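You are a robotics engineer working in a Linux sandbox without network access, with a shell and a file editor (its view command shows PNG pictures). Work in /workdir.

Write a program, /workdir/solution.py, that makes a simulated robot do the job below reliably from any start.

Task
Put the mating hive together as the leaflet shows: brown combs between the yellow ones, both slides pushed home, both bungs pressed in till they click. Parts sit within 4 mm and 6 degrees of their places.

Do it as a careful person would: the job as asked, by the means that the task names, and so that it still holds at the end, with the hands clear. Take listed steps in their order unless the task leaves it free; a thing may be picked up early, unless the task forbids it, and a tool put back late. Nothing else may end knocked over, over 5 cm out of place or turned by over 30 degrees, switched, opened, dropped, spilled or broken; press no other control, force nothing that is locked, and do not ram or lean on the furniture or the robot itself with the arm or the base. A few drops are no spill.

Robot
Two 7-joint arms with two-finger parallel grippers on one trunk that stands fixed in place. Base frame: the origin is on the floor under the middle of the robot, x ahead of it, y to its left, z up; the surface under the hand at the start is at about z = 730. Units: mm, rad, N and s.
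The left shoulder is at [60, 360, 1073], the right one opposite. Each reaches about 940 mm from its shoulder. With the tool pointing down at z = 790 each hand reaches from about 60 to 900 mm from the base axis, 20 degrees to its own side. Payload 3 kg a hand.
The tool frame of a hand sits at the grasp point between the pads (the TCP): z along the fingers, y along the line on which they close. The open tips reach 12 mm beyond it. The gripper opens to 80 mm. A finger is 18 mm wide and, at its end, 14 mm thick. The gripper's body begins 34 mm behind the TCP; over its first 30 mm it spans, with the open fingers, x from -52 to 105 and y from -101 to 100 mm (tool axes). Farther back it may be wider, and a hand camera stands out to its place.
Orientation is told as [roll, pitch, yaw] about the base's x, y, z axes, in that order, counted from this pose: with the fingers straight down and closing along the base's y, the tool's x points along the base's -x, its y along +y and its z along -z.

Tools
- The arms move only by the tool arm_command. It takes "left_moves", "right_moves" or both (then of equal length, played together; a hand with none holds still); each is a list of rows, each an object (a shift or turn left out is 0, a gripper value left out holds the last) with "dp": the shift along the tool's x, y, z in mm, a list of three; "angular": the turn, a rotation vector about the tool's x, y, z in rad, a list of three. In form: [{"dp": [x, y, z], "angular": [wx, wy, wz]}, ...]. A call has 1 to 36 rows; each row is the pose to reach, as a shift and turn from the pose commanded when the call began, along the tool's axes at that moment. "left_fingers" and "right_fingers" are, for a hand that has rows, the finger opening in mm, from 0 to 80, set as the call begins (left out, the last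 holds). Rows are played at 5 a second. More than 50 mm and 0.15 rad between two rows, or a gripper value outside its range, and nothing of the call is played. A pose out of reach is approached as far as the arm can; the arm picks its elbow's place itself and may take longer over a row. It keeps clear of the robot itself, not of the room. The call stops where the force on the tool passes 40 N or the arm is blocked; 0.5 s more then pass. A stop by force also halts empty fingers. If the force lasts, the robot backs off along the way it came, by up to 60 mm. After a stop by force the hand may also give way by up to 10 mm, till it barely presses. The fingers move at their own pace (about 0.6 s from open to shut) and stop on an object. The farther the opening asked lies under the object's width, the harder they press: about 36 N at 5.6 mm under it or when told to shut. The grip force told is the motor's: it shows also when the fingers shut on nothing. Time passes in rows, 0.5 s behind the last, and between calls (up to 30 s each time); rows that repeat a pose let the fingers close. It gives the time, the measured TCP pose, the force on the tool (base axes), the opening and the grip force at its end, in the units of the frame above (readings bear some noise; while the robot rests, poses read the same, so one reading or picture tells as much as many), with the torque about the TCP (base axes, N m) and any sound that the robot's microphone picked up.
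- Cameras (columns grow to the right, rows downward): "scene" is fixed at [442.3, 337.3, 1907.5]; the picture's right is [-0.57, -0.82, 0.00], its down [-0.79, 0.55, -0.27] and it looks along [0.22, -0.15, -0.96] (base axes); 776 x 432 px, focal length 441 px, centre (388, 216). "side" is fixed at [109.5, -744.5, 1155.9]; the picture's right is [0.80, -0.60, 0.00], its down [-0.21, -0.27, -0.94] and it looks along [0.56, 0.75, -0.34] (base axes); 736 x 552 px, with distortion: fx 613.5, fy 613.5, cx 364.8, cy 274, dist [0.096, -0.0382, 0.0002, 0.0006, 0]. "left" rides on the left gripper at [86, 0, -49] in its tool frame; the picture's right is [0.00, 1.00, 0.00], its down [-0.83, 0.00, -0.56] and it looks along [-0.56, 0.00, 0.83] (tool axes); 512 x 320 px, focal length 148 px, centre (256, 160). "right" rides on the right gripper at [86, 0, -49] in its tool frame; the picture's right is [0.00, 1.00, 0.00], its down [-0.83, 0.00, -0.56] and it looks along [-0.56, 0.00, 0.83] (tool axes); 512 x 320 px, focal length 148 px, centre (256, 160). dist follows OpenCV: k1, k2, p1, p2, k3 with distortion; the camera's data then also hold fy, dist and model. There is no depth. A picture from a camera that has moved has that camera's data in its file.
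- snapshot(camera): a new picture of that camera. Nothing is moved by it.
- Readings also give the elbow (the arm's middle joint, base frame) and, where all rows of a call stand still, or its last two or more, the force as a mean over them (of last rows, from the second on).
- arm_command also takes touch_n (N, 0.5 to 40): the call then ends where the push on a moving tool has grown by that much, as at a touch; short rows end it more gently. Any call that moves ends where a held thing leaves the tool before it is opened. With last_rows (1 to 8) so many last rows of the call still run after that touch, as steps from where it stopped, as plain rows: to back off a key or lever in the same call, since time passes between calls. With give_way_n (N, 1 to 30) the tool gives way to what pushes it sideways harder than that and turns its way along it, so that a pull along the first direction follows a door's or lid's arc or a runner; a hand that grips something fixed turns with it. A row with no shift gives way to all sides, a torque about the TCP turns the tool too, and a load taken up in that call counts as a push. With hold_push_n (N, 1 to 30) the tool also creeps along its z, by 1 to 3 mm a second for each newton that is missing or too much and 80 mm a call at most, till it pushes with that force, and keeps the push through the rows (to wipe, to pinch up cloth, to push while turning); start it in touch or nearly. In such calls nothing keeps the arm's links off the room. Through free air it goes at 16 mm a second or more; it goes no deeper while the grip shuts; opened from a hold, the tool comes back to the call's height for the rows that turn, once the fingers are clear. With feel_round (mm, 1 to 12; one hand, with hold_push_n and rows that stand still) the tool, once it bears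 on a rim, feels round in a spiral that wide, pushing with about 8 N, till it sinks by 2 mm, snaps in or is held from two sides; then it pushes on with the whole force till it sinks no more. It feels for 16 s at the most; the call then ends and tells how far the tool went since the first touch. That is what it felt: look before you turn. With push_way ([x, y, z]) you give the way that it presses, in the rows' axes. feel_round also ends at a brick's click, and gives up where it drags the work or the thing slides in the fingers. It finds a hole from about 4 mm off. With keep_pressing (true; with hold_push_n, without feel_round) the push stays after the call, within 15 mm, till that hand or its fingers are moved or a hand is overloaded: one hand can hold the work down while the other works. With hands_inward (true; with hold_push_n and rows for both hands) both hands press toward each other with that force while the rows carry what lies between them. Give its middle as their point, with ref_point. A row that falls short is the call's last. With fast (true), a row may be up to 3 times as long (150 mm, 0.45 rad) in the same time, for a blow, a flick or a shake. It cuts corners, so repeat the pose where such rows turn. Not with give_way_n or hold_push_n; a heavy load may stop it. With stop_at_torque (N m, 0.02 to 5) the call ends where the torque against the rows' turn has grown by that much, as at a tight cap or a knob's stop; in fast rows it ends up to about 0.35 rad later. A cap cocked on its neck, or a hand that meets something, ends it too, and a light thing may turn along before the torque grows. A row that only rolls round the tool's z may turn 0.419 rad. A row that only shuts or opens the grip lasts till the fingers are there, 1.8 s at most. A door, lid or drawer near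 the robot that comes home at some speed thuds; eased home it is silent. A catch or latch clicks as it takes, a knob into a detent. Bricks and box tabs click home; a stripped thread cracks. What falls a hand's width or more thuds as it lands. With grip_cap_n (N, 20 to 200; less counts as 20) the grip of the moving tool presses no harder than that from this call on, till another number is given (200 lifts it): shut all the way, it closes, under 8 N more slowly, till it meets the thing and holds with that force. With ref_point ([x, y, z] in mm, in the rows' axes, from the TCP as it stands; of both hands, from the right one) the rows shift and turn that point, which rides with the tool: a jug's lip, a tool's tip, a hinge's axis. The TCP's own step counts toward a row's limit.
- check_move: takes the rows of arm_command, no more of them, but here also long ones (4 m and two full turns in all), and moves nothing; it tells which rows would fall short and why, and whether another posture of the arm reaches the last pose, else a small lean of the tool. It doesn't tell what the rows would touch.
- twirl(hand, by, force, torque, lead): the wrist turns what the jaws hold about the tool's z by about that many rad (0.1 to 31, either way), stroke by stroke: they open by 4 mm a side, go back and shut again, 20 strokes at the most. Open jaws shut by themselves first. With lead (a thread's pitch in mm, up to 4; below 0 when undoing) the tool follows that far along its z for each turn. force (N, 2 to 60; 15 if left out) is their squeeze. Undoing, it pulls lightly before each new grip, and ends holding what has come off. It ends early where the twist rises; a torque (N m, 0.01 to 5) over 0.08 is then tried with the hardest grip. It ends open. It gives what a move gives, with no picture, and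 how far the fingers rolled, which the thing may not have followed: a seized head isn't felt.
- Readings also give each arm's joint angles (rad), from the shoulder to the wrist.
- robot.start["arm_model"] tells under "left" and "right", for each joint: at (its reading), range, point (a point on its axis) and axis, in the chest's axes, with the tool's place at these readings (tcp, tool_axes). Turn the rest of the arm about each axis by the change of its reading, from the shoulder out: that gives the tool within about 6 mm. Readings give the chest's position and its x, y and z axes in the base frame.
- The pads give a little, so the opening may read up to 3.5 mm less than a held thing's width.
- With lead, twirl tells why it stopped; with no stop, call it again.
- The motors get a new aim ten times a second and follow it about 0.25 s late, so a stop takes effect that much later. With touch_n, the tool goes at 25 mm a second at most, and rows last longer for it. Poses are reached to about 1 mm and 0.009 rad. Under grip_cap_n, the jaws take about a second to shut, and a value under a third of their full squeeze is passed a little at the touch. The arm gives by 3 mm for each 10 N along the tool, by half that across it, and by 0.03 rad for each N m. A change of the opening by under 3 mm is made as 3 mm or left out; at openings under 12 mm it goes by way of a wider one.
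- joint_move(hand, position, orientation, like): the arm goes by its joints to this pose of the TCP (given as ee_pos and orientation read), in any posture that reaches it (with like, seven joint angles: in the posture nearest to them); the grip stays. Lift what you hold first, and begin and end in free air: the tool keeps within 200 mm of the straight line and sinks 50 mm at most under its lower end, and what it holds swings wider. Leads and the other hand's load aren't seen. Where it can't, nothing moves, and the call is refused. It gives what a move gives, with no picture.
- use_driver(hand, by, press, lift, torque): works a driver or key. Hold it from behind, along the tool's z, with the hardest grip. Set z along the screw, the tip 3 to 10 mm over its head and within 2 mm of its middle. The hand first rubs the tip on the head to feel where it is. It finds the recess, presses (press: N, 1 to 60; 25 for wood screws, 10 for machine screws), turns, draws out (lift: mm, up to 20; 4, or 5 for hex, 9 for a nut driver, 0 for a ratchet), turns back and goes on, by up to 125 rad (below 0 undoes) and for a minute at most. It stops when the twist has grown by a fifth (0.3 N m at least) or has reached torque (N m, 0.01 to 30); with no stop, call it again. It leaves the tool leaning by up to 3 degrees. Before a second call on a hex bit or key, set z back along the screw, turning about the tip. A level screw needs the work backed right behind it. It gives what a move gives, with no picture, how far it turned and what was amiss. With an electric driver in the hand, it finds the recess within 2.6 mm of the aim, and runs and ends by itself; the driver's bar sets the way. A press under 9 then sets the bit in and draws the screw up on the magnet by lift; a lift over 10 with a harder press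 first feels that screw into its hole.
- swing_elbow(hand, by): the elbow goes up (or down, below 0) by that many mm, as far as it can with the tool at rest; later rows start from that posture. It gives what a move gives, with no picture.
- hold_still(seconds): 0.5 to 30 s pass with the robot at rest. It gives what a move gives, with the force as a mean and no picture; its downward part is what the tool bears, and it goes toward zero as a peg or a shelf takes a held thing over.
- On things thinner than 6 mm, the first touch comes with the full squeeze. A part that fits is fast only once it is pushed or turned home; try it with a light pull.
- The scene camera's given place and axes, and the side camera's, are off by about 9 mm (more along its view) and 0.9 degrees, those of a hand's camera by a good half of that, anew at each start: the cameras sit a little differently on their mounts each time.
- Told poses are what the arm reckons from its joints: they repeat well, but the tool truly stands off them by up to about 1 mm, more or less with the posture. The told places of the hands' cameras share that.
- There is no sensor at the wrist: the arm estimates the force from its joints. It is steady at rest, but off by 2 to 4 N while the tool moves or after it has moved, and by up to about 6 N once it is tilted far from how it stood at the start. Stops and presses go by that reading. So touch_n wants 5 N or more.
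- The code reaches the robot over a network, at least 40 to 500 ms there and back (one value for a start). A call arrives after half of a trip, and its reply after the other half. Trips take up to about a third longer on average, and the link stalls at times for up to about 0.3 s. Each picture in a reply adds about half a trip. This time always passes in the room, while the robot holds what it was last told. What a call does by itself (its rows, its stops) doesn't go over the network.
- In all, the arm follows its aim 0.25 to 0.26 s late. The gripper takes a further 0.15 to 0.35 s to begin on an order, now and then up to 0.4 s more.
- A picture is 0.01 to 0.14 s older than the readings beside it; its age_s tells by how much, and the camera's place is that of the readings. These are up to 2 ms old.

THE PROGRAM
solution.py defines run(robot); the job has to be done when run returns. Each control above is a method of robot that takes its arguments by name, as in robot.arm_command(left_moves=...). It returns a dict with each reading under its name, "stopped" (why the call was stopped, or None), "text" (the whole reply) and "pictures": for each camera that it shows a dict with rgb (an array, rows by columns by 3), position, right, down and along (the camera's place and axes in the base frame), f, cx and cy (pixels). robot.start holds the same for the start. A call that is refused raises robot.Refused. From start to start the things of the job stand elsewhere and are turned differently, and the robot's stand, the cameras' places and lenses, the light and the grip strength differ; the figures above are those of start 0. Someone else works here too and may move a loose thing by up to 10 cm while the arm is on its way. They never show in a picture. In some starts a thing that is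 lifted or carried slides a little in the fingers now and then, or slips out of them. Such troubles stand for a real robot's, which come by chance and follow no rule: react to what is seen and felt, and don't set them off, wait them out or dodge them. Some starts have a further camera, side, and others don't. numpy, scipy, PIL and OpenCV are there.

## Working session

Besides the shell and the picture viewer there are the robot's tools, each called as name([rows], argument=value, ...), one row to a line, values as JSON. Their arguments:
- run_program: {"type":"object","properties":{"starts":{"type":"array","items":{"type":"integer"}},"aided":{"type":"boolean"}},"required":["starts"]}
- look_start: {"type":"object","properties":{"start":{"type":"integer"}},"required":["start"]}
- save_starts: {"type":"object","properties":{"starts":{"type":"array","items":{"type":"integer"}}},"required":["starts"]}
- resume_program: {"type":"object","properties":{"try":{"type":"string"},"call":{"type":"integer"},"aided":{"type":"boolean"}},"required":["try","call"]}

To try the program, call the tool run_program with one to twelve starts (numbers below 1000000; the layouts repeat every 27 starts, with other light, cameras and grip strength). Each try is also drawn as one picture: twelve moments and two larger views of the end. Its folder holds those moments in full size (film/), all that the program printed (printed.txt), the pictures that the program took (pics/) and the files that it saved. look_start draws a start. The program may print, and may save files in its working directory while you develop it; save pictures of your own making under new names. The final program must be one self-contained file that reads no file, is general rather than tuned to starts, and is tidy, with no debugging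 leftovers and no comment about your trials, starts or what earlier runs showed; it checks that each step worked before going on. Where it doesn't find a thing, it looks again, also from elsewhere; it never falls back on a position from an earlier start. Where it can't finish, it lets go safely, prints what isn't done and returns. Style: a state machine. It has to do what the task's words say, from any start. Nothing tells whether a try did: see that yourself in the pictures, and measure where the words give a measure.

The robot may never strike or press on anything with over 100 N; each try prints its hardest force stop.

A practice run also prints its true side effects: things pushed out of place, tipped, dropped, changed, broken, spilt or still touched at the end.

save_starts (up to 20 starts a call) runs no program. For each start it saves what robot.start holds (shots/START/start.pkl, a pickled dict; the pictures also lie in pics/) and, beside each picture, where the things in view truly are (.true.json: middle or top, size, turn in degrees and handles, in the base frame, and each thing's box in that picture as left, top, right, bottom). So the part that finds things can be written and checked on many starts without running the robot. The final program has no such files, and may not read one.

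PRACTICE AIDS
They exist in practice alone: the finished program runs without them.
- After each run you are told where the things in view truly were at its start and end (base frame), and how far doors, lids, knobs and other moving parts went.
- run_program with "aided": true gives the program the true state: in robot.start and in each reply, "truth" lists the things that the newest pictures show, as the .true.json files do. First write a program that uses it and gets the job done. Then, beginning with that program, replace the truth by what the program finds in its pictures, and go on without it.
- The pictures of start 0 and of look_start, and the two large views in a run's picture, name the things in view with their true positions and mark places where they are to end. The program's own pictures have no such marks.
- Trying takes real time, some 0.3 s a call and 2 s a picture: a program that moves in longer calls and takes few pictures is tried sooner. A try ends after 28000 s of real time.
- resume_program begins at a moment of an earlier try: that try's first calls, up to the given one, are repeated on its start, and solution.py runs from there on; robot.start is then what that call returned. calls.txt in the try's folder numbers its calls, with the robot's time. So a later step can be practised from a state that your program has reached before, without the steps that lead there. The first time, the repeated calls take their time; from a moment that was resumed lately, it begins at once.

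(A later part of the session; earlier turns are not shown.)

View /workdir/v/a.png

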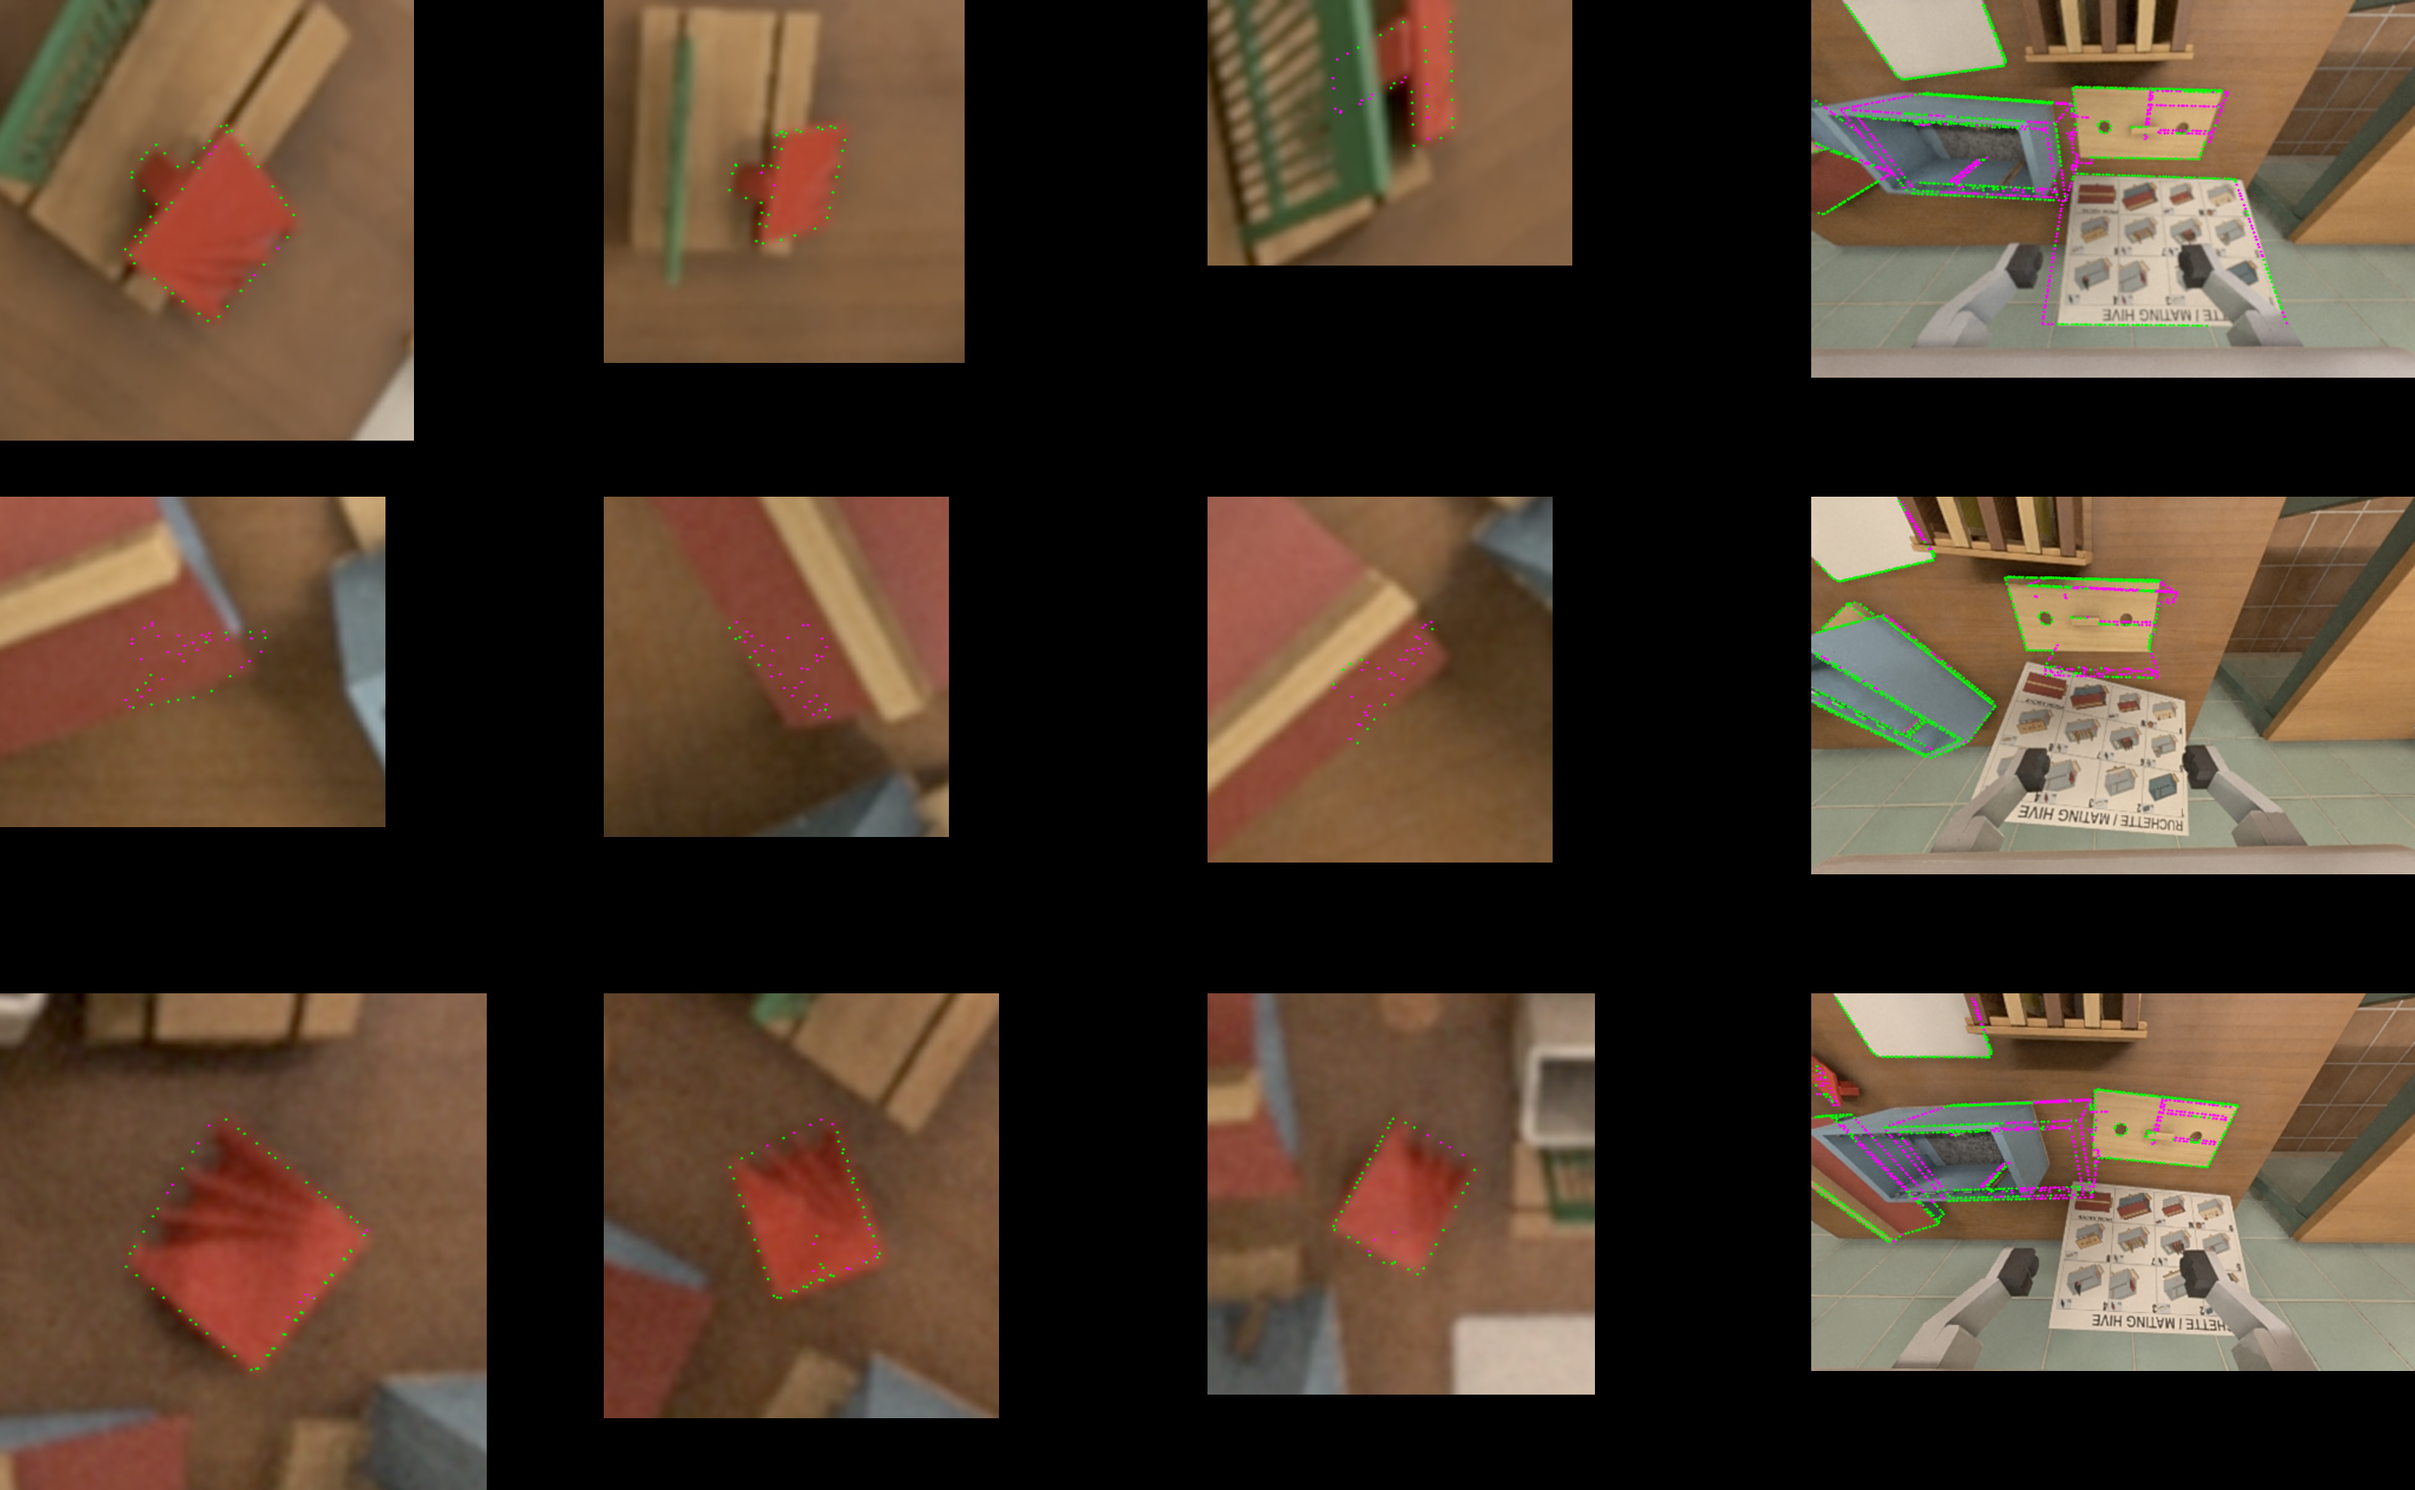

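```bash
cd /workdir && ls && ls src dev tools runs && wc -l src/*.py dev/*.py
```

```text
dev
pics
runs
shots
solution.py
src
start0
tools
v
dev:
base0.py
col.py
dbg.py
dims.py
e1.py
e2.py
e3.py
e4.py
env.py
fitdims.py
lib.py
m1.py
t_find.py

runs:
003_start0
004_start0
005_start0
006_start17
006_start3
006_start5

src:
a_geom.py
b_model.py
c_fit.py
d_find.py
e_arm.py

tools:
ba.py
mont.py
ortho.py
summ.py
summ2.py
  199 src/a_geom.py
   84 src/b_model.py
  186 src/c_fit.py
  150 src/d_find.py
  162 src/e_arm.py
   48 dev/base0.py
   18 dev/col.py
   19 dev/dbg.py
   50 dev/dims.py
   14 dev/e1.py
   18 dev/e2.py
   20 dev/e3.py
   12 dev/e4.py
   31 dev/env.py
   21 dev/fitdims.py
   41 dev/lib.py
   27 dev/m1.py
   16 dev/t_find.py
 1116 total
```

```bash
cd /workdir && cat src/a_geom.py src/b_model.py
```

```text
"""Assembles the mating hive in the order of its leaflet.

Every part has a small polyhedral model.  The parts are found by colour in the
cameras' pictures, measured by fitting the models' edges, gripped in a way that
is both within reach and clear of the neighbours, guided in under the eyes of
both hand cameras, and measured again where they sit.  Units: mm, N, degrees.
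"""
import itertools

import cv2
import numpy as np
from scipy.spatial import ConvexHull
from scipy.spatial.transform import Rotation

HANDS = ("left", "right")
TABLE = 730.0
UP = np.array([0.0, 0.0, 1.0])


# ------------------------------------------------------------------ geometry

def shift(x=0.0, y=0.0, z=0.0):
    T = np.eye(4)
    T[:3, 3] = x, y, z
    return T


def turn(axis, degrees):
    T = np.eye(4)
    i, j = {"x": (1, 2), "y": (2, 0), "z": (0, 1)}[axis]
    T[i, i] = T[j, j] = np.cos(np.radians(degrees))
    T[j, i] = np.sin(np.radians(degrees))
    T[i, j] = -T[j, i]
    return T


def frame(position, axes):
    T = shift(*position)
    T[:3, :3] = Rotation.from_matrix(axes).as_matrix()
    return T


def twist(step):
    """The pose for a shift step[:3] and a rotation vector step[3:] (rad)."""
    T = shift(*step[:3])
    T[:3, :3] = Rotation.from_rotvec(step[3:]).as_matrix()
    return T


def untwist(T):
    return np.r_[T[:3, 3], Rotation.from_matrix(T[:3, :3]).as_rotvec()]


def inverse(T):
    out = np.eye(4)
    out[:3, :3] = T[:3, :3].T
    out[:3, 3] = -T[:3, :3].T @ T[:3, 3]
    return out


def apply(T, points):
    return np.asarray(points, float) @ T[:3, :3].T + T[:3, 3]


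def unit(v):
    v = np.asarray(v, float)
    return v / np.maximum(np.linalg.norm(v, axis=-1, keepdims=True), 1e-9)


def on_table(x, y, yaw):
    return shift(x, y, TABLE) @ turn("z", yaw)


def yaw_of(T):
    return np.degrees(np.arctan2(T[1, 0], T[0, 0]))


def lean_of(T):
    return np.degrees(np.arccos(np.clip(T[2, 2], -1, 1)))


def wrap(degrees):
    return (degrees + 180) % 360 - 180


def apart(A, B):
    """Distance and angle between two poses."""
    cosine = (np.trace(A[:3, :3].T @ B[:3, :3]) - 1) / 2
    return np.linalg.norm(A[:3, 3] - B[:3, 3]), np.degrees(np.arccos(np.clip(cosine, -1, 1)))


def between(A, B, share):
    """The pose that share of the way from A to B."""
    T = A @ twist(np.r_[0, 0, 0, untwist(inverse(A) @ B)[3:] * share])
    T[:3, 3] = A[:3, 3] + (B[:3, 3] - A[:3, 3]) * share
    return T


def box(colour, x, y, z):
    return colour, np.array(list(itertools.product(x, y, z)), float)


def prism(colour, axis, span, outline):
    """A convex outline drawn out along one axis."""
    return colour, np.array([np.insert(np.array(p, float), axis, s) for s in span for p in outline])


def disc(colour, x, y, radius, z, sides=20):
    a = np.arange(sides) * 2 * np.pi / sides
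    return prism(colour, 2, z, np.c_[x + radius * np.cos(a), y + radius * np.sin(a)])


def mirrored(axis, *solids):
    flip = np.where(np.arange(3) == axis, -1, 1)
    return list(solids) + [(colour, corners * flip) for colour, corners in solids]


class Shape:
    """A union of convex solids, each of one colour, with points along its edges and on its faces."""

    def __init__(self, solids, spacing=3.0):
        self.corners = np.vstack([corners for _, corners in solids])
        self.low, self.high = self.corners.min(0), self.corners.max(0)
        self.middle = (self.low + self.high) / 2
        self.colours = np.array([COLOURS.index(colour) for colour, _ in solids])
        faces, edges, skin, first = [], [], [], 0
        for _, corners in solids:
            planes = []
            for plane in ConvexHull(corners).equations:
                if all(plane[:3] @ known[:3] < 0.99999 for known in planes):
                    planes.append(plane)
            planes = np.array(planes)
            touch = abs(corners @ planes[:, :3].T + planes[:, 3]) < 0.02
            for i, j in itertools.combinations(range(len(corners)), 2):
                shared = np.flatnonzero(touch[i] & touch[j])
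                if len(shared) >= 2:
                    count = max(1, int(np.linalg.norm(corners[i] - corners[j]) / spacing))
                    edges += [(first + i, first + j, (k + 0.5) / count, *planes[shared[:2], :3].ravel())
                              for k in range(count)]
            skin += [self._face_points(corners[touch[:, k]], planes, k, len(faces)) for k in range(len(planes))]
            faces.append(planes)
            first += len(corners)
        self.planes = np.vstack(faces)
        self.starts = np.cumsum([0] + [len(planes) for planes in faces[:-1]])
        self.owner = np.repeat(np.arange(len(faces)), [len(planes) for planes in faces])
        edges = np.array(edges)
        a, b = self.corners[edges[:, 0].astype(int)], self.corners[edges[:, 1].astype(int)]
        points = a + (b - a) * edges[:, 2:3]
        sides = edges[:, 3:].reshape(-1, 2, 3)
        bare = (self.distance(points + 0.3 * unit(sides.sum(1))) > 0.02)
        self.edge_source = edges[bare, :3]
        self.edge_points, self.edge_ways, self.edge_sides = points[bare], unit(b - a)[bare], sides[bare]
        self.edge_lots = (np.arange(bare.sum()) * 0.618034) % 1
        self.spacing = spacing
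        skin = np.vstack(skin)
        skin = skin[self.distance(skin[:, :3] + 0.5 * skin[:, 3:6]) > 0.1]
        self.skin, self.skin_normals = skin[:, :3], skin[:, 3:6]
        self.skin_colours = self.colours[skin[:, 6].astype(int)]
        self.shell = np.vstack([self.corners, self.edge_points[self.edge_lots < 0.4], self.skin[::3]])

    @staticmethod
    def _face_points(corners, planes, k, solid, pitch=7.0):
        normal, middle = planes[k, :3], corners.mean(0)
        u = unit(np.cross(normal, np.eye(3)[np.argmin(abs(normal))]))
        v = np.cross(normal, u)
        grid = []
        for way in (u, v):
            reach = (corners - middle) @ way
            count = max(1, round(np.ptp(reach) / pitch))
            grid.append(reach.min() + (np.arange(count) + 0.5) / count * np.ptp(reach))
        points = np.array([middle + a * u + b * v for a in grid[0] for b in grid[1]])
        points = points[(points @ planes[:, :3].T + planes[:, 3]).max(1) < 0.05]
        return np.c_[points, np.tile(np.r_[normal, solid], (len(points), 1))]

    def distance(self, points):
        """Signed distance of points from the shape; never more than the true one."""
        heights = points @ self.planes[:, :3].T + self.planes[:, 3]
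        return np.maximum.reduceat(heights, self.starts, axis=1).min(1)

    def cast(self, origin, ways):
        """For rays from one origin: the range to the first hit (inf for none) and the face hit."""
        ways = np.where(abs(ways) < 1e-9, 1e-9, ways)
        near, far = (self.low - origin) / ways, (self.high - origin) / ways
        leave = np.maximum(near, far).min(1)
        rays = np.flatnonzero((np.minimum(near, far).max(1) <= leave) & (leave > 0))
        reach, face = np.full(len(ways), np.inf), np.zeros(len(ways), int)
        if len(rays):
            slope = (ways[rays] @ self.planes[:, :3].T).astype(np.float32)
            slope[slope == 0] = 1e-9
            t = -(self.planes[:, :3] @ origin + self.planes[:, 3]).astype(np.float32) / slope
            entries = np.where(slope < 0, t, -np.inf)
            enter = np.maximum.reduceat(entries, self.starts, axis=1)
            leave = np.minimum.reduceat(np.where(slope > 0, t, np.inf), self.starts, axis=1)
            enter[(enter > leave) | (enter <= 0)] = np.inf
            solid = enter.argmin(1)
            reach[rays] = enter[np.arange(len(rays)), solid]
            face[rays] = np.where(self.owner == solid[:, None], entries, -np.inf).argmax(1)
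        return reach, face


# -------------------------------------------------------------------- models

# Each paint against the bench, in logarithms: brightness, red less green, blue less green; then their spreads.
PAINTS = {"table": ((-0.03, -0.02, -0.03), (0.32, 0.07, 0.10)), "blue": ((0.30, -0.59, 0.50), (0.50, 0.10, 0.10)),
          "red": ((-0.05, 0.42, 0.14), (0.40, 0.16, 0.12)), "green": ((-0.15, -0.62, 0.00), (0.40, 0.20, 0.13)),
          "white": ((0.70, -0.34, 0.31), (0.35, 0.07, 0.08)), "wood": ((0.60, -0.16, -0.02), (0.22, 0.07, 0.09)),
          "brown": ((-0.20, 0.02, 0.03), (0.50, 0.08, 0.14)), "cork": ((0.15, -0.04, -0.03), (0.20, 0.06, 0.08)),
          "dark": ((-1.00, 0.00, -0.15), (0.50, 0.20, 0.25))}
COLOURS = list(PAINTS) + ["metal", "any", "robot"]
ROBOT = COLOURS.index("robot")
TO_PAINT = np.array([[1 / 3, 1, 0], [1 / 3, -1, -1], [1 / 3, 0, 1]])
TINTS = np.array([mean for mean, _ in PAINTS.values()] + [[np.nan] * 3] * 3) @ np.linalg.inv(TO_PAINT)

# The body's x runs from the entrance to the feeder; the floor slide goes in from its -y side.
NOTCHES = [-103.5 + 35 * k for k in range(5)]
GROOVE = 62.0
HOLES = (-80.0, 80.0)


def make_shapes():
    teeth = [(-122, NOTCHES[0] - 9.2)] + [(x + 9.2, x + 25.8) for x in NOTCHES[:-1]] + [(NOTCHES[-1] + 9.2, 54)]
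    pegs = [(-97.5, -89.3), (89.3, 97.5)] + [(x + 9.3, x + 30.7) for x in (-80, -40, 0, 40)]
    solids = {
        "body": [box("wood", (-136, 136), (-69, 69), (0, 8)), box("wood", (-171.5, -136), (-49.7, 49.7), (0, 16.5)),
                 box("any", (-122, 122), (-55, 55), (13, 17)), box("dark", (-100, 100), (-69.03, -68), (8, 12.8)),
                 box("dark", (-136.03, -135), (-23, 23), (16.5, 30))]
        + mirrored(0, box("blue", (122, 136), (-69, 69), (8, 125)))
        + mirrored(1, box("blue", (-122, 122), (55, 69), (8, 111)), box("blue", (-122, 122), (62, 69), (111, 125)),
                   box("metal", (-145, -142), (25, 36), (16.5, 69.5)), box("metal", (-142, -136), (31, 36), (16.5, 69.5)),
                   box("wood", (GROOVE - 6, GROOVE - 3), (49, 55), (17, 110)),
                   box("wood", (GROOVE + 3, GROOVE + 6), (49, 55), (17, 110)),
                   *[box("metal", x, (55.6, 62), (111, 117)) for x in teeth]),
        "floor": [prism("white", 2, (0, 3.5), [(-98, 0), (98, 0), (98, 121.5), (92, 127.5), (-92, 127.5), (-98, 121.5)]),
                  box("wood", (-105.5, 105.5), (-7.5, 0), (0, 14.5)), box("wood", (-11.3, 11.3), (-31.3, -7.5), (0, 19.3))],
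        "gate": [box("red", (-2, 2), (-29.8, 29.8), (0, 74)), box("red", (-23.6, -2), (-7.6, 7.6), (57, 74))],
        "grid": [box("green", (-1.9, 1.9), (-54, 54), (0, 104))],
        "feeder": [box("white", (-21.4, 21.4), (-4, 4), (80, 98)), box("any", (-22, 22), (-50, 50), (0, 3))]
        + mirrored(0, box("white", (21.4, 23.7), (-49.5, 49.5), (0, 98)))
        + mirrored(1, prism("white", 2, (0, 98), [(-23.7, 49.5), (23.7, 49.5), (21.5, 51.7), (-21.5, 51.7)])),
        "comb": [box("brown", (-8, 8), (-61, 61), (82, 92)), box("brown", (-7.4, 7.4), (-50, 50), (0, 82))],
        "foundation": [box("wood", (-8, 8), (-61, 61), (82, 92)), box("wood", (-7.4, 7.4), (-50, 50), (0, 82))],
        "crown": [box("wood", (-136, 136), (-69, 69), (0, 6)), box("wood", (-27, 27), (-7.3, 7.3), (6, 25))]
        + [disc("dark", x, 0, 13, (1, 6.03)) for x in HOLES],
        "bung": [disc("cork", 0, 0, 16.8, (9, 22.7)), disc("cork", 0, 0, 11.5, (0, 9))],
        "roof": [box("wood", (-152, 152), (-8.8, 8.8), (66, 89.3)),
                 prism("blue", 0, (-146, 146), [(-78, 0), (78, 0), (78, 34), (0, 66.5), (-78, 34)])]
        + mirrored(1, prism("red", 0, (-152.5, 152.5), [(0, 71), (88.2, 34), (88.2, 30.4), (0, 67.4)])),
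        "block": [box("wood", (-44.8, 44.8), (-64.8, 64.8), (0, 6)), box("wood", (-22.2, 22.2), (-64.8, 64.8), (6, 25.7))]
        + mirrored(0, box("wood", (27.8, 44.8), (-64.8, 64.8), (6, 25.7))),
        "rack": [box("wood", (-99.6, 99.6), (-69, 69), (0, 6))]
        + mirrored(1, box("wood", (-99.6, 99.6), (55.3, 69), (6, 100)), box("wood", (-99.6, 99.6), (63, 69), (100, 106.5)),
                   *[box("wood", x, (55.6, 62), (100, 106)) for x in pegs]),
        "leaflet": [prism("white", 0, (-210, 210), [(0, 2), (125.5, 271), (128, 270), (2.5, 1)])],
    }
    return {kind: Shape(parts) for kind, parts in solids.items()}


SHAPES = make_shapes()
FINGER = Shape([prism("robot", 0, (-9.5, 9.5), [(0, 12), (13, 12), (0, -9), (15, -9)]),
                prism("robot", 0, (-11, 11), [(3, -9), (15, -9), (12, -34), (28, -34)])], 4)
PALM = Shape([prism("robot", 1, (-102, 102), [(-20, -34), (20, -34), (31, -60), (-31, -60), (31, -100), (-31, -100)])], 6)
WRIST = Shape([disc("robot", 0, 0, 50, (-290, -95), 10),
               prism("robot", 1, (-16, 16), [(97, -41), (75, -55), (108, -63), (90, -79)]),
               prism("robot", 1, (-7, 7), [(78, -60), (88, -77), (25, -92), (25, -106)])], 8)
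TOOL_DOWN = turn("y", 180)
CAMERA = frame([86, 0, -49], np.array([[0, 1, 0], [-0.828, 0, -0.561], [-0.561, 0, 0.828]]).T)


def hand_bodies(tool, opening, whole=True):
    """The shapes of a hand with their poses; its own camera has no view of the wrist."""
    fingers = [(FINGER, tool @ turn("z", side) @ shift(0, opening / 2, 0)) for side in (0, 180)]
    return fingers + [(PALM, tool)] + [(WRIST, tool)] * whole


class Thing:
    """A part or a fixture.  Its pose is in the base frame, or in the tool frame of the hand that holds it."""

    def __init__(self, kind, pose):
        self.kind, self.shape, self.pose = kind, SHAPES[kind], pose
        self.hand = None
        self.seat = None
        self.match = self.seen = 0.0
```

```bash
cd /workdir && cat src/c_fit.py src/d_find.py
```

```text
# -------------------------------------------------------------------- seeing

class View:
    """One picture, its camera, and where the hands were when it was taken."""

    def __init__(self, camera, picture, mounts, tools, openings):
        self.camera, self.mounts, self.tools, self.openings = camera, mounts, tools, openings
        self.rgb = cv2.GaussianBlur(np.asarray(picture["rgb"], np.float32), (0, 0), 0.5)
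        self.told = frame(picture["position"], np.array([picture[k] for k in ("right", "down", "along")]).T)
        self.f, self.centre = picture["f"], np.array([picture["cx"], picture["cy"]]) - 0.5
        self.size = np.array(self.rgb.shape[1::-1])
        self._paints = None

    @property
    def pose(self):
        return self.told @ self.mounts[self.camera]

    def project(self, points):
        """Pixels of base-frame points, and which of them lie in the picture."""
        local = apply(inverse(self.pose), points)
        pixels = local[..., :2] / np.maximum(local[..., 2:], 1) * self.f + self.centre
        return pixels, (local[..., 2] > 15) & ((pixels > 3) & (pixels < self.size - 4)).all(-1)

    def rays(self, pixels):
        return unit(np.c_[(pixels - self.centre) / self.f, np.ones(len(pixels))] @ self.pose[:3, :3].T)

    def place(self, thing):
        return self.tools[thing.hand] @ thing.pose if thing.hand else thing.pose

    def cast(self, things, pixels):
        """Range, colour and surface normal that the models predict at these pixels."""
        origin, ways = self.pose[:3, 3], self.rays(pixels)
        reach = (TABLE - origin[2]) / np.minimum(ways[:, 2], -1e-6)
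        ground = origin + ways * reach[:, None]
        bench = (abs(ground[:, 0] - 900) < 360) & (abs(ground[:, 1]) < 560)
        colour, normal = np.where(bench, COLOURS.index("table"), COLOURS.index("any")), np.tile(UP, (len(ways), 1))
        reach += 10
        bodies = [(thing.shape, self.place(thing)) for thing in things]
        for hand in HANDS:
            bodies += hand_bodies(self.tools[hand], self.openings[hand], hand != self.camera)
        for shape, pose in bodies:
            t, face = shape.cast(apply(inverse(pose), origin), ways @ pose[:3, :3])
            hit = t < reach
            reach[hit], colour[hit] = t[hit], shape.colours[shape.owner[face[hit]]]
            normal[hit] = shape.planes[face[hit], :3] @ pose[:3, :3].T
        return reach, colour, normal

    @property
    def paints(self):
        """For each pixel: how likely each paint is, then the log brightness, then whether no hand hides it."""
        if self._paints is None:
            coarse = np.stack(np.meshgrid(*(np.arange(1.5, n, 4) for n in self.size)), -1)
            colour = self.cast([], coarse.reshape(-1, 2))[1].reshape(coarse.shape[:2])
            free = cv2.erode((colour != ROBOT).astype(np.float32), np.ones((3, 3)))
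            logs = np.log(self.rgb + 6) @ TO_PAINT.astype(np.float32)
            bench = read(logs, coarse)[(colour == 0) & (free > 0)]
            typical = np.array([4.2, 0.46, -0.47])
            for width in (0.15, 0.08, 0.05, 0.05):
                weight = np.exp(-0.5 * (((bench - typical) / [6 * width, width, 1.5 * width]) ** 2).sum(1))
                typical = (weight @ bench + typical) / (weight.sum() + 1)
            logs -= typical
            odds = np.stack([np.exp(-0.5 * (((logs - np.float32(mean)) / np.float32(spread)) ** 2).sum(2))
                             for mean, spread in PAINTS.values()], 2)
            rivals = odds[..., :COLOURS.index("brown")].sum(2, keepdims=True) + 0.01
            free = cv2.resize(free, tuple(self.size), interpolation=cv2.INTER_NEAREST)
            self._paints = [np.ascontiguousarray(layer) for layer in
                            np.dstack([np.minimum(odds / rivals, 1), logs[..., 0], free]).transpose(2, 0, 1)]
        return self._paints


def read(image, pixels):
    """Interpolated values of an image at pixels (an array of rows by columns by 2)."""
    return cv2.remap(image, pixels.astype(np.float32), None, cv2.INTER_LINEAR, borderMode=cv2.BORDER_REPLICATE)


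def hue_weighted(contrast):
    """Shade changes brightness but hardly the hue, so the hue counts for more."""
    grey = contrast.mean(-1, keepdims=True)
    return grey + 2.5 * (contrast - grey)


class Edges:
    """The model edges of one thing that a view should show, and the picture's edges next to each."""

    def __init__(self, view, thing, things, span):
        self.view, self.thing = view, thing
        shape, pose, eye = thing.shape, view.place(thing), view.pose[:3, 3]
        points = apply(pose, shape.edge_points)
        pixels, inside = view.project(points)
        along = view.project(apply(pose, shape.edge_points + 0.1 * shape.edge_ways))[0] - pixels
        facing = np.einsum("nkj,nj->nk", shape.edge_sides, apply(inverse(pose), eye) - shape.edge_points) > 0
        sharp = (shape.edge_sides[:, 0] * shape.edge_sides[:, 1]).sum(1) < 0.85
        pitch = np.linalg.norm(along, axis=1) * 10 * shape.spacing
        index = np.flatnonzero(inside & facing.any(1) & (sharp | ~facing.all(1)) & (shape.edge_lots * 3 < pitch))
        across = unit(along[index]) @ np.array([[0, 1], [-1, 0]])
        pixels = pixels[index]
        reach, colour, normal = view.cast(things, np.vstack([pixels - 0.8 * across, pixels + 0.8 * across, pixels]))
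        reach, colour, normal = reach.reshape(3, -1), colour.reshape(3, -1), normal.reshape(3, -1, 3)
        depth = np.linalg.norm(points[index] - eye, axis=1)
        differ = (colour[0] != colour[1]) | ((normal[0] * normal[1]).sum(1) < 0.85)
        keep = (reach[2] > depth - 1.0) & (reach[:2].max(0) > depth - 8) & differ & (colour != ROBOT).all(0)
        self.index, self.across, self.pixels = index[keep], across[keep], pixels[keep]
        self.points, self.colours = shape.edge_points[self.index], colour[:2, keep]
        self.trust = np.where(self.colours[0] != self.colours[1], 1.0, 0.5)
        if len(self.index):
            self._search(span)

    def _search(self, span):
        steps = np.arange(-span - 1.5, span + 1.6, 0.5)
        line = self.pixels[:, None] + steps[:, None] * self.across[:, None]
        along = (self.across @ np.array([[0, -1], [1, 0]]))[:, None]
        profile = sum(read(self.view.rgb, line + k * along) for k in (-1, 0, 1)) / 3
        rise = profile[:, 4:] + profile[:, 3:-1] - profile[:, 1:-3] - profile[:, :-4]
        contrast = hue_weighted(rise / (2 * profile.mean(1, keepdims=True) + 30))
        strength = np.linalg.norm(contrast, axis=2)
        expected = hue_weighted(TINTS[self.colours[1]] - TINTS[self.colours[0]])
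        known = np.nan_to_num(np.linalg.norm(expected, axis=1)) > 0.2
        agree = np.einsum("nsc,nc->ns", unit(contrast), unit(np.nan_to_num(expected)))
        merit = strength / (strength + 0.15) * np.where(known[:, None], np.clip(0.55 + agree, 0.08, 1), 0.8)
        before, here, after = strength[:, :-2], strength[:, 1:-1], strength[:, 2:]
        merit = np.where((here > before) & (here >= after) & (here > 0.04), merit[:, 1:-1], 0)
        place = steps[3:-3] + 0.25 * np.clip((before - after) / np.minimum(before - 2 * here + after, -1e-9), -1, 1)
        best = np.argsort(-merit, axis=1)[:, :5]
        self.merits, self.offsets = np.take_along_axis(merit, best, 1), np.take_along_axis(place, best, 1)

    def pull(self, blur):
        """How far each model edge should move across itself (px), how sure that is, and its slopes."""
        view, thing = self.view, self.thing
        to_camera = inverse(view.pose) @ view.place(thing)
        local = apply(to_camera, self.points)
        pixels = local[:, :2] / local[:, 2:] * view.f + view.centre
        misses = self.offsets - ((pixels - self.pixels) * self.across).sum(1, keepdims=True)
        odds = self.merits ** 2 * np.exp(-0.5 * (misses / blur) ** 2)
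        total = odds.sum(1)
        miss = (odds * misses).sum(1) / (total + 1e-12)
        slope = np.c_[self.across, -(self.across * local[:, :2]).sum(1) / local[:, 2]] * view.f / local[:, 2:]
        own = slope @ to_camera[:3, :3]
        by_pose = np.c_[own, np.cross(self.points - thing.shape.middle, own)]
        return miss, self.trust * total / (total + 0.12), by_pose, -np.c_[slope, np.cross(local, slope)]


def stiffness(pose, shift_spread, turn_spread):
    """A prior on a pose, in its own axes, from spreads (mm, degrees) along and about the outer axes."""
    axes = np.kron(np.eye(2), pose[:3, :3])
    spread = np.r_[np.broadcast_to(shift_spread, 3), np.radians(np.broadcast_to(turn_spread, 3))]
    return axes.T @ np.diag(spread ** -2.0) @ axes


def fit(priors, views, things, spans=(6, 3, 2), cameras=()):
    """Moves the things in priors (thing: stiffness), and the named cameras' mounts, onto the pictures' edges."""
    loose = list(priors)
    centres = [shift(*thing.shape.middle) for thing in loose]
    anchors = [inverse(thing.pose @ centre) for thing, centre in zip(loose, centres)]
    slot = {key: slice(6 * k, 6 * k + 6) for k, key in enumerate(loose + list(cameras))}
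    mounts = views[0].mounts
    for span in spans:
        groups = [Edges(view, thing, things, span) for view in views for thing in loose]
        groups = [group for group in groups if len(group.index)]
        for blur in np.geomspace(span / 2, max(span / 5, 0.6), 6):
            A, b = np.zeros((6 * len(slot), 6 * len(slot))), np.zeros(6 * len(slot))
            for thing, anchor, centre in zip(loose, anchors, centres):
                A[slot[thing], slot[thing]] = priors[thing]
                b[slot[thing]] = -priors[thing] @ untwist(anchor @ thing.pose @ centre)
            for camera in cameras:
                A[slot[camera], slot[camera]] = stiffness(np.eye(4), 5, 0.6)
                b[slot[camera]] = -A[slot[camera], slot[camera]] @ untwist(mounts[camera])
            for group in groups:
                miss, weight, slopes, by_camera = group.pull(blur)
                where = np.r_[slot[group.thing]]
                if group.view.camera in cameras:
                    slopes, where = np.c_[slopes, by_camera], np.r_[where, slot[group.view.camera]]
                weighted = slopes.T * weight / (2 * blur) ** 2
                A[np.ix_(where, where)] += weighted @ slopes
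                b[where] += weighted @ miss
            step = np.linalg.solve(A, b)
            for thing, centre in zip(loose, centres):
                thing.pose = thing.pose @ centre @ twist(step[slot[thing]]) @ inverse(centre)
            for camera in cameras:
                mounts[camera] = mounts[camera] @ twist(step[slot[camera]])
    for thing in loose:
        mine = [group for group in groups if group.thing is thing]
        thing.seen = sum(group.trust.sum() for group in mine)
        thing.match = sum(group.pull(0.8)[1].sum() for group in mine) / max(thing.seen, 8)
    return groups


# ------------------------------------------------------------------- finding

CELL = 4.0
MAP_X, MAP_Y = np.arange(440, 1240, CELL), np.arange(-800, 800, CELL)
TELLING = [COLOURS.index(name) for name in ("blue", "red", "green", "white", "wood", "brown")]


def resting(kind, attitude, height=0.0):
    """The pose of a part in that attitude, its middle over the origin and its lowest corner at that height."""
    shape = SHAPES[kind]
    pose = attitude @ shift(*-shape.middle)
    return shift(z=height - apply(pose, shape.corners)[:, 2].min()) @ pose


def loose(thing):
    """The prior for a thing that may have shifted on what it stands on."""
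    if lean_of(thing.pose) < 1 and thing.pose[2, 3] < TABLE + 1:
        return stiffness(thing.pose, (10, 10, 0.1), (0.05, 0.05, 5))
    return stiffness(thing.pose, (8, 8, 3), 6)


def paint_match(thing, views, things):
    """The share of a thing's visible faces that show their paint, each paint counting alike."""
    shape, tally = thing.shape, np.zeros((len(COLOURS), 2))
    for view in views:
        pose, eye = view.place(thing), view.pose[:3, 3]
        points, normals = apply(pose, shape.skin), shape.skin_normals @ pose[:3, :3].T
        pixels, inside = view.project(points)
        inside &= (normals * unit(eye - points)).sum(1) > 0.25
        inside &= np.isin(shape.skin_colours, TELLING) & (
            (shape.skin_colours != COLOURS.index("wood")) | (normals[:, 2] > 0.5))
        index = np.flatnonzero(inside)
        index = index[view.cast(things, pixels[index])[0] > np.linalg.norm(points[index] - eye, axis=1) - 1]
        for colour in np.unique(shape.skin_colours[index]):
            mine = pixels[index[shape.skin_colours[index] == colour]]
            tally[colour] += read(view.paints[colour], mine[None]).sum(), len(mine)
    weight = np.minimum(tally[:, 1], 10)
    return float(weight @ (tally[:, 0] / np.maximum(tally[:, 1], 1)) / max(weight.sum(), 5))


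class Finder:
    """Searches the bench for things, in views taken from above."""

    def __init__(self, views):
        self.views, self.layers = views, {}

    def _sample(self, channel, height, cell=CELL):
        """One channel of every view on a level plane, and how much each view counts there."""
        grid = np.stack(np.meshgrid(np.arange(MAP_X[0], MAP_X[-1] + CELL, cell),
                                    np.arange(MAP_Y[0], MAP_Y[-1] + CELL, cell), [TABLE + height], indexing="ij"), -1)[:, :, 0]
        for view in self.views:
            pixels, inside = view.project(grid)
            way = view.pose[:3, 3] - grid
            steepness = way[..., 2] ** 2 / np.einsum("ijk,ijk->ij", way, way)
            yield read(view.paints[channel], pixels), read(view.paints[-1], pixels) * inside * steepness ** 2

    def _layer(self, colour, height):
        key = colour, 8 * round(height / 8)
        if key not in self.layers:
            samples = list(self._sample(*key))
            layer = sum(value * weight for value, weight in samples) / (sum(weight for _, weight in samples) + 0.02)
            self.layers[key] = np.pad(layer.astype(np.float32), 70)
        return self.layers[key]

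    @staticmethod
    def _template(shape, rest):
        """Points that should show a paint (weight over zero), and points round them that shouldn't."""
        def topmost(points):
            ways = unit(points - [0, 0, 1e4])
            reach, face = shape.cast(apply(inverse(rest), [0, 0, 1e4]), ways @ rest[:3, :3])
            return 1e4 + reach * ways[:, 2], np.where(np.isfinite(reach), shape.colours[shape.owner[face]], -1)

        points = apply(rest, shape.skin)
        plain = len(set(shape.colours) & set(TELLING)) == 1 and shape.colours[0] != COLOURS.index("wood")
        shown = plain | ((shape.skin_normals @ rest[2, :3] > 0.3) & (topmost(points)[0] < points[:, 2] + 1))
        template, colours = [], set(shape.skin_colours[shown]) & set(TELLING)
        for colour in colours:
            inner = points[shown & (shape.skin_colours == colour)]
            outer = np.vstack([inner + step for step in ((11, 0, 0), (-11, 0, 0), (0, 11, 0), (0, -11, 0))])
            outer = outer[topmost(outer)[1] != colour]
            for group, sign in ((inner, 1), (outer, -0.8)):
                group = group[np.random.default_rng(0).permutation(len(group))[:70]]
                template += [(*point, colour, sign / len(group) / len(colours)) for point in group]
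        return np.array(template)

    def guesses(self, kind, rest, near=None, count=3):
        """The poses, with their scores, at which the thing's paints show best."""
        template = self._template(SHAPES[kind], rest)
        layers = [self._layer(int(colour), z) for _, _, z, colour, _ in template]
        radius = np.hypot(template[:, 0], template[:, 1]).max()
        yaws = np.linspace(-180, 180, 4 * int(np.clip(radius / 6, 6, 24)), endpoint=False)
        scores = np.zeros((len(yaws), len(MAP_X), len(MAP_Y)), np.float32)
        for score, yaw in zip(scores, yaws):
            cells = np.round(apply(turn("z", yaw), template[:, :3])[:, :2] / CELL).astype(int) + 70
            for (i, j), layer, weight in zip(cells, layers, template[:, 4].astype(np.float32)):
                score += weight * layer[i:i + len(MAP_X), j:j + len(MAP_Y)]
        if near is not None:
            scores[:, np.hypot(MAP_X[:, None] - near[0], MAP_Y - near[1]) > near[2]] = -1
        found = []
        for _ in range(count):
            k, i, j = np.unravel_index(scores.argmax(), scores.shape)
            found.append((float(scores[k, i, j]), on_table(MAP_X[i], MAP_Y[j], yaws[k]) @ rest))
            scores[abs(wrap(yaws - yaws[k])) < 40, max(i - 6, 0):i + 7, max(j - 6, 0):j + 7] = -1
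        return found

    def discs(self, height, count=6):
        """Where a bung's head at that height shows best: a disc that is brighter than its rim all round."""
        total, weights = 0, 0
        ways = [(np.cos(a), np.sin(a)) for a in np.arange(12) * np.pi / 6]
        corks = self._sample(COLOURS.index("cork"), height, 2.0)
        for (bright, weight), (cork, _) in zip(self._sample(len(PAINTS), height, 2.0), corks):
            bright = cv2.GaussianBlur(bright, (0, 0), 0.8)
            rim = sum(np.tanh((np.roll(bright, (round(6.5 * c), round(6.5 * s)), (0, 1))
                               - np.roll(bright, (round(10.5 * c), round(10.5 * s)), (0, 1))) / 0.08) for c, s in ways)
            weight = cv2.erode(weight, np.ones((17, 17)))
            total, weights = total + weight * rim / 12 * np.minimum(3 * cv2.blur(cork, (9, 9)), 1), weights + weight
        score = total / (weights + 0.3)
        found = []
        for _ in range(count):
            i, j = np.unravel_index(score.argmax(), score.shape)
            found.append((float(score[i, j]), on_table(MAP_X[0] + 2 * i, MAP_Y[0] + 2 * j, 0)))
            score[max(i - 12, 0):i + 13, max(j - 12, 0):j + 13] = -1
        return found

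    def best(self, kind, guesses, things):
        """The guess that holds best once it is fitted, or None if none holds."""
        winner, bar = None, 0.0
        top = max(score for score, _ in guesses)
        for score, pose in sorted(guesses, key=lambda guess: -guess[0])[:6]:
            if score < 0.6 * top:
                break
            thing = Thing(kind, pose)
            views = nearest_views(self.views, thing, 5)
            fit({thing: loose(thing)}, views, things + [thing], spans=(6, 3))
            thing.paint = paint_match(thing, views, things + [thing])
            merit = thing.match * thing.paint * (1 + score)
            if merit > bar and thing.match > 0.3 and thing.paint > 0.4:
                winner, bar = thing, merit
        return winner


def nearest_views(views, thing, count):
    """The views that show the thing from nearest."""
    def remoteness(view):
        middle = apply(view.place(thing), thing.shape.middle)
        return np.linalg.norm(view.pose[:3, 3] - middle) / view.f + 10 * (not view.project(middle)[1])

    return sorted(views, key=remoteness)[:count]
```

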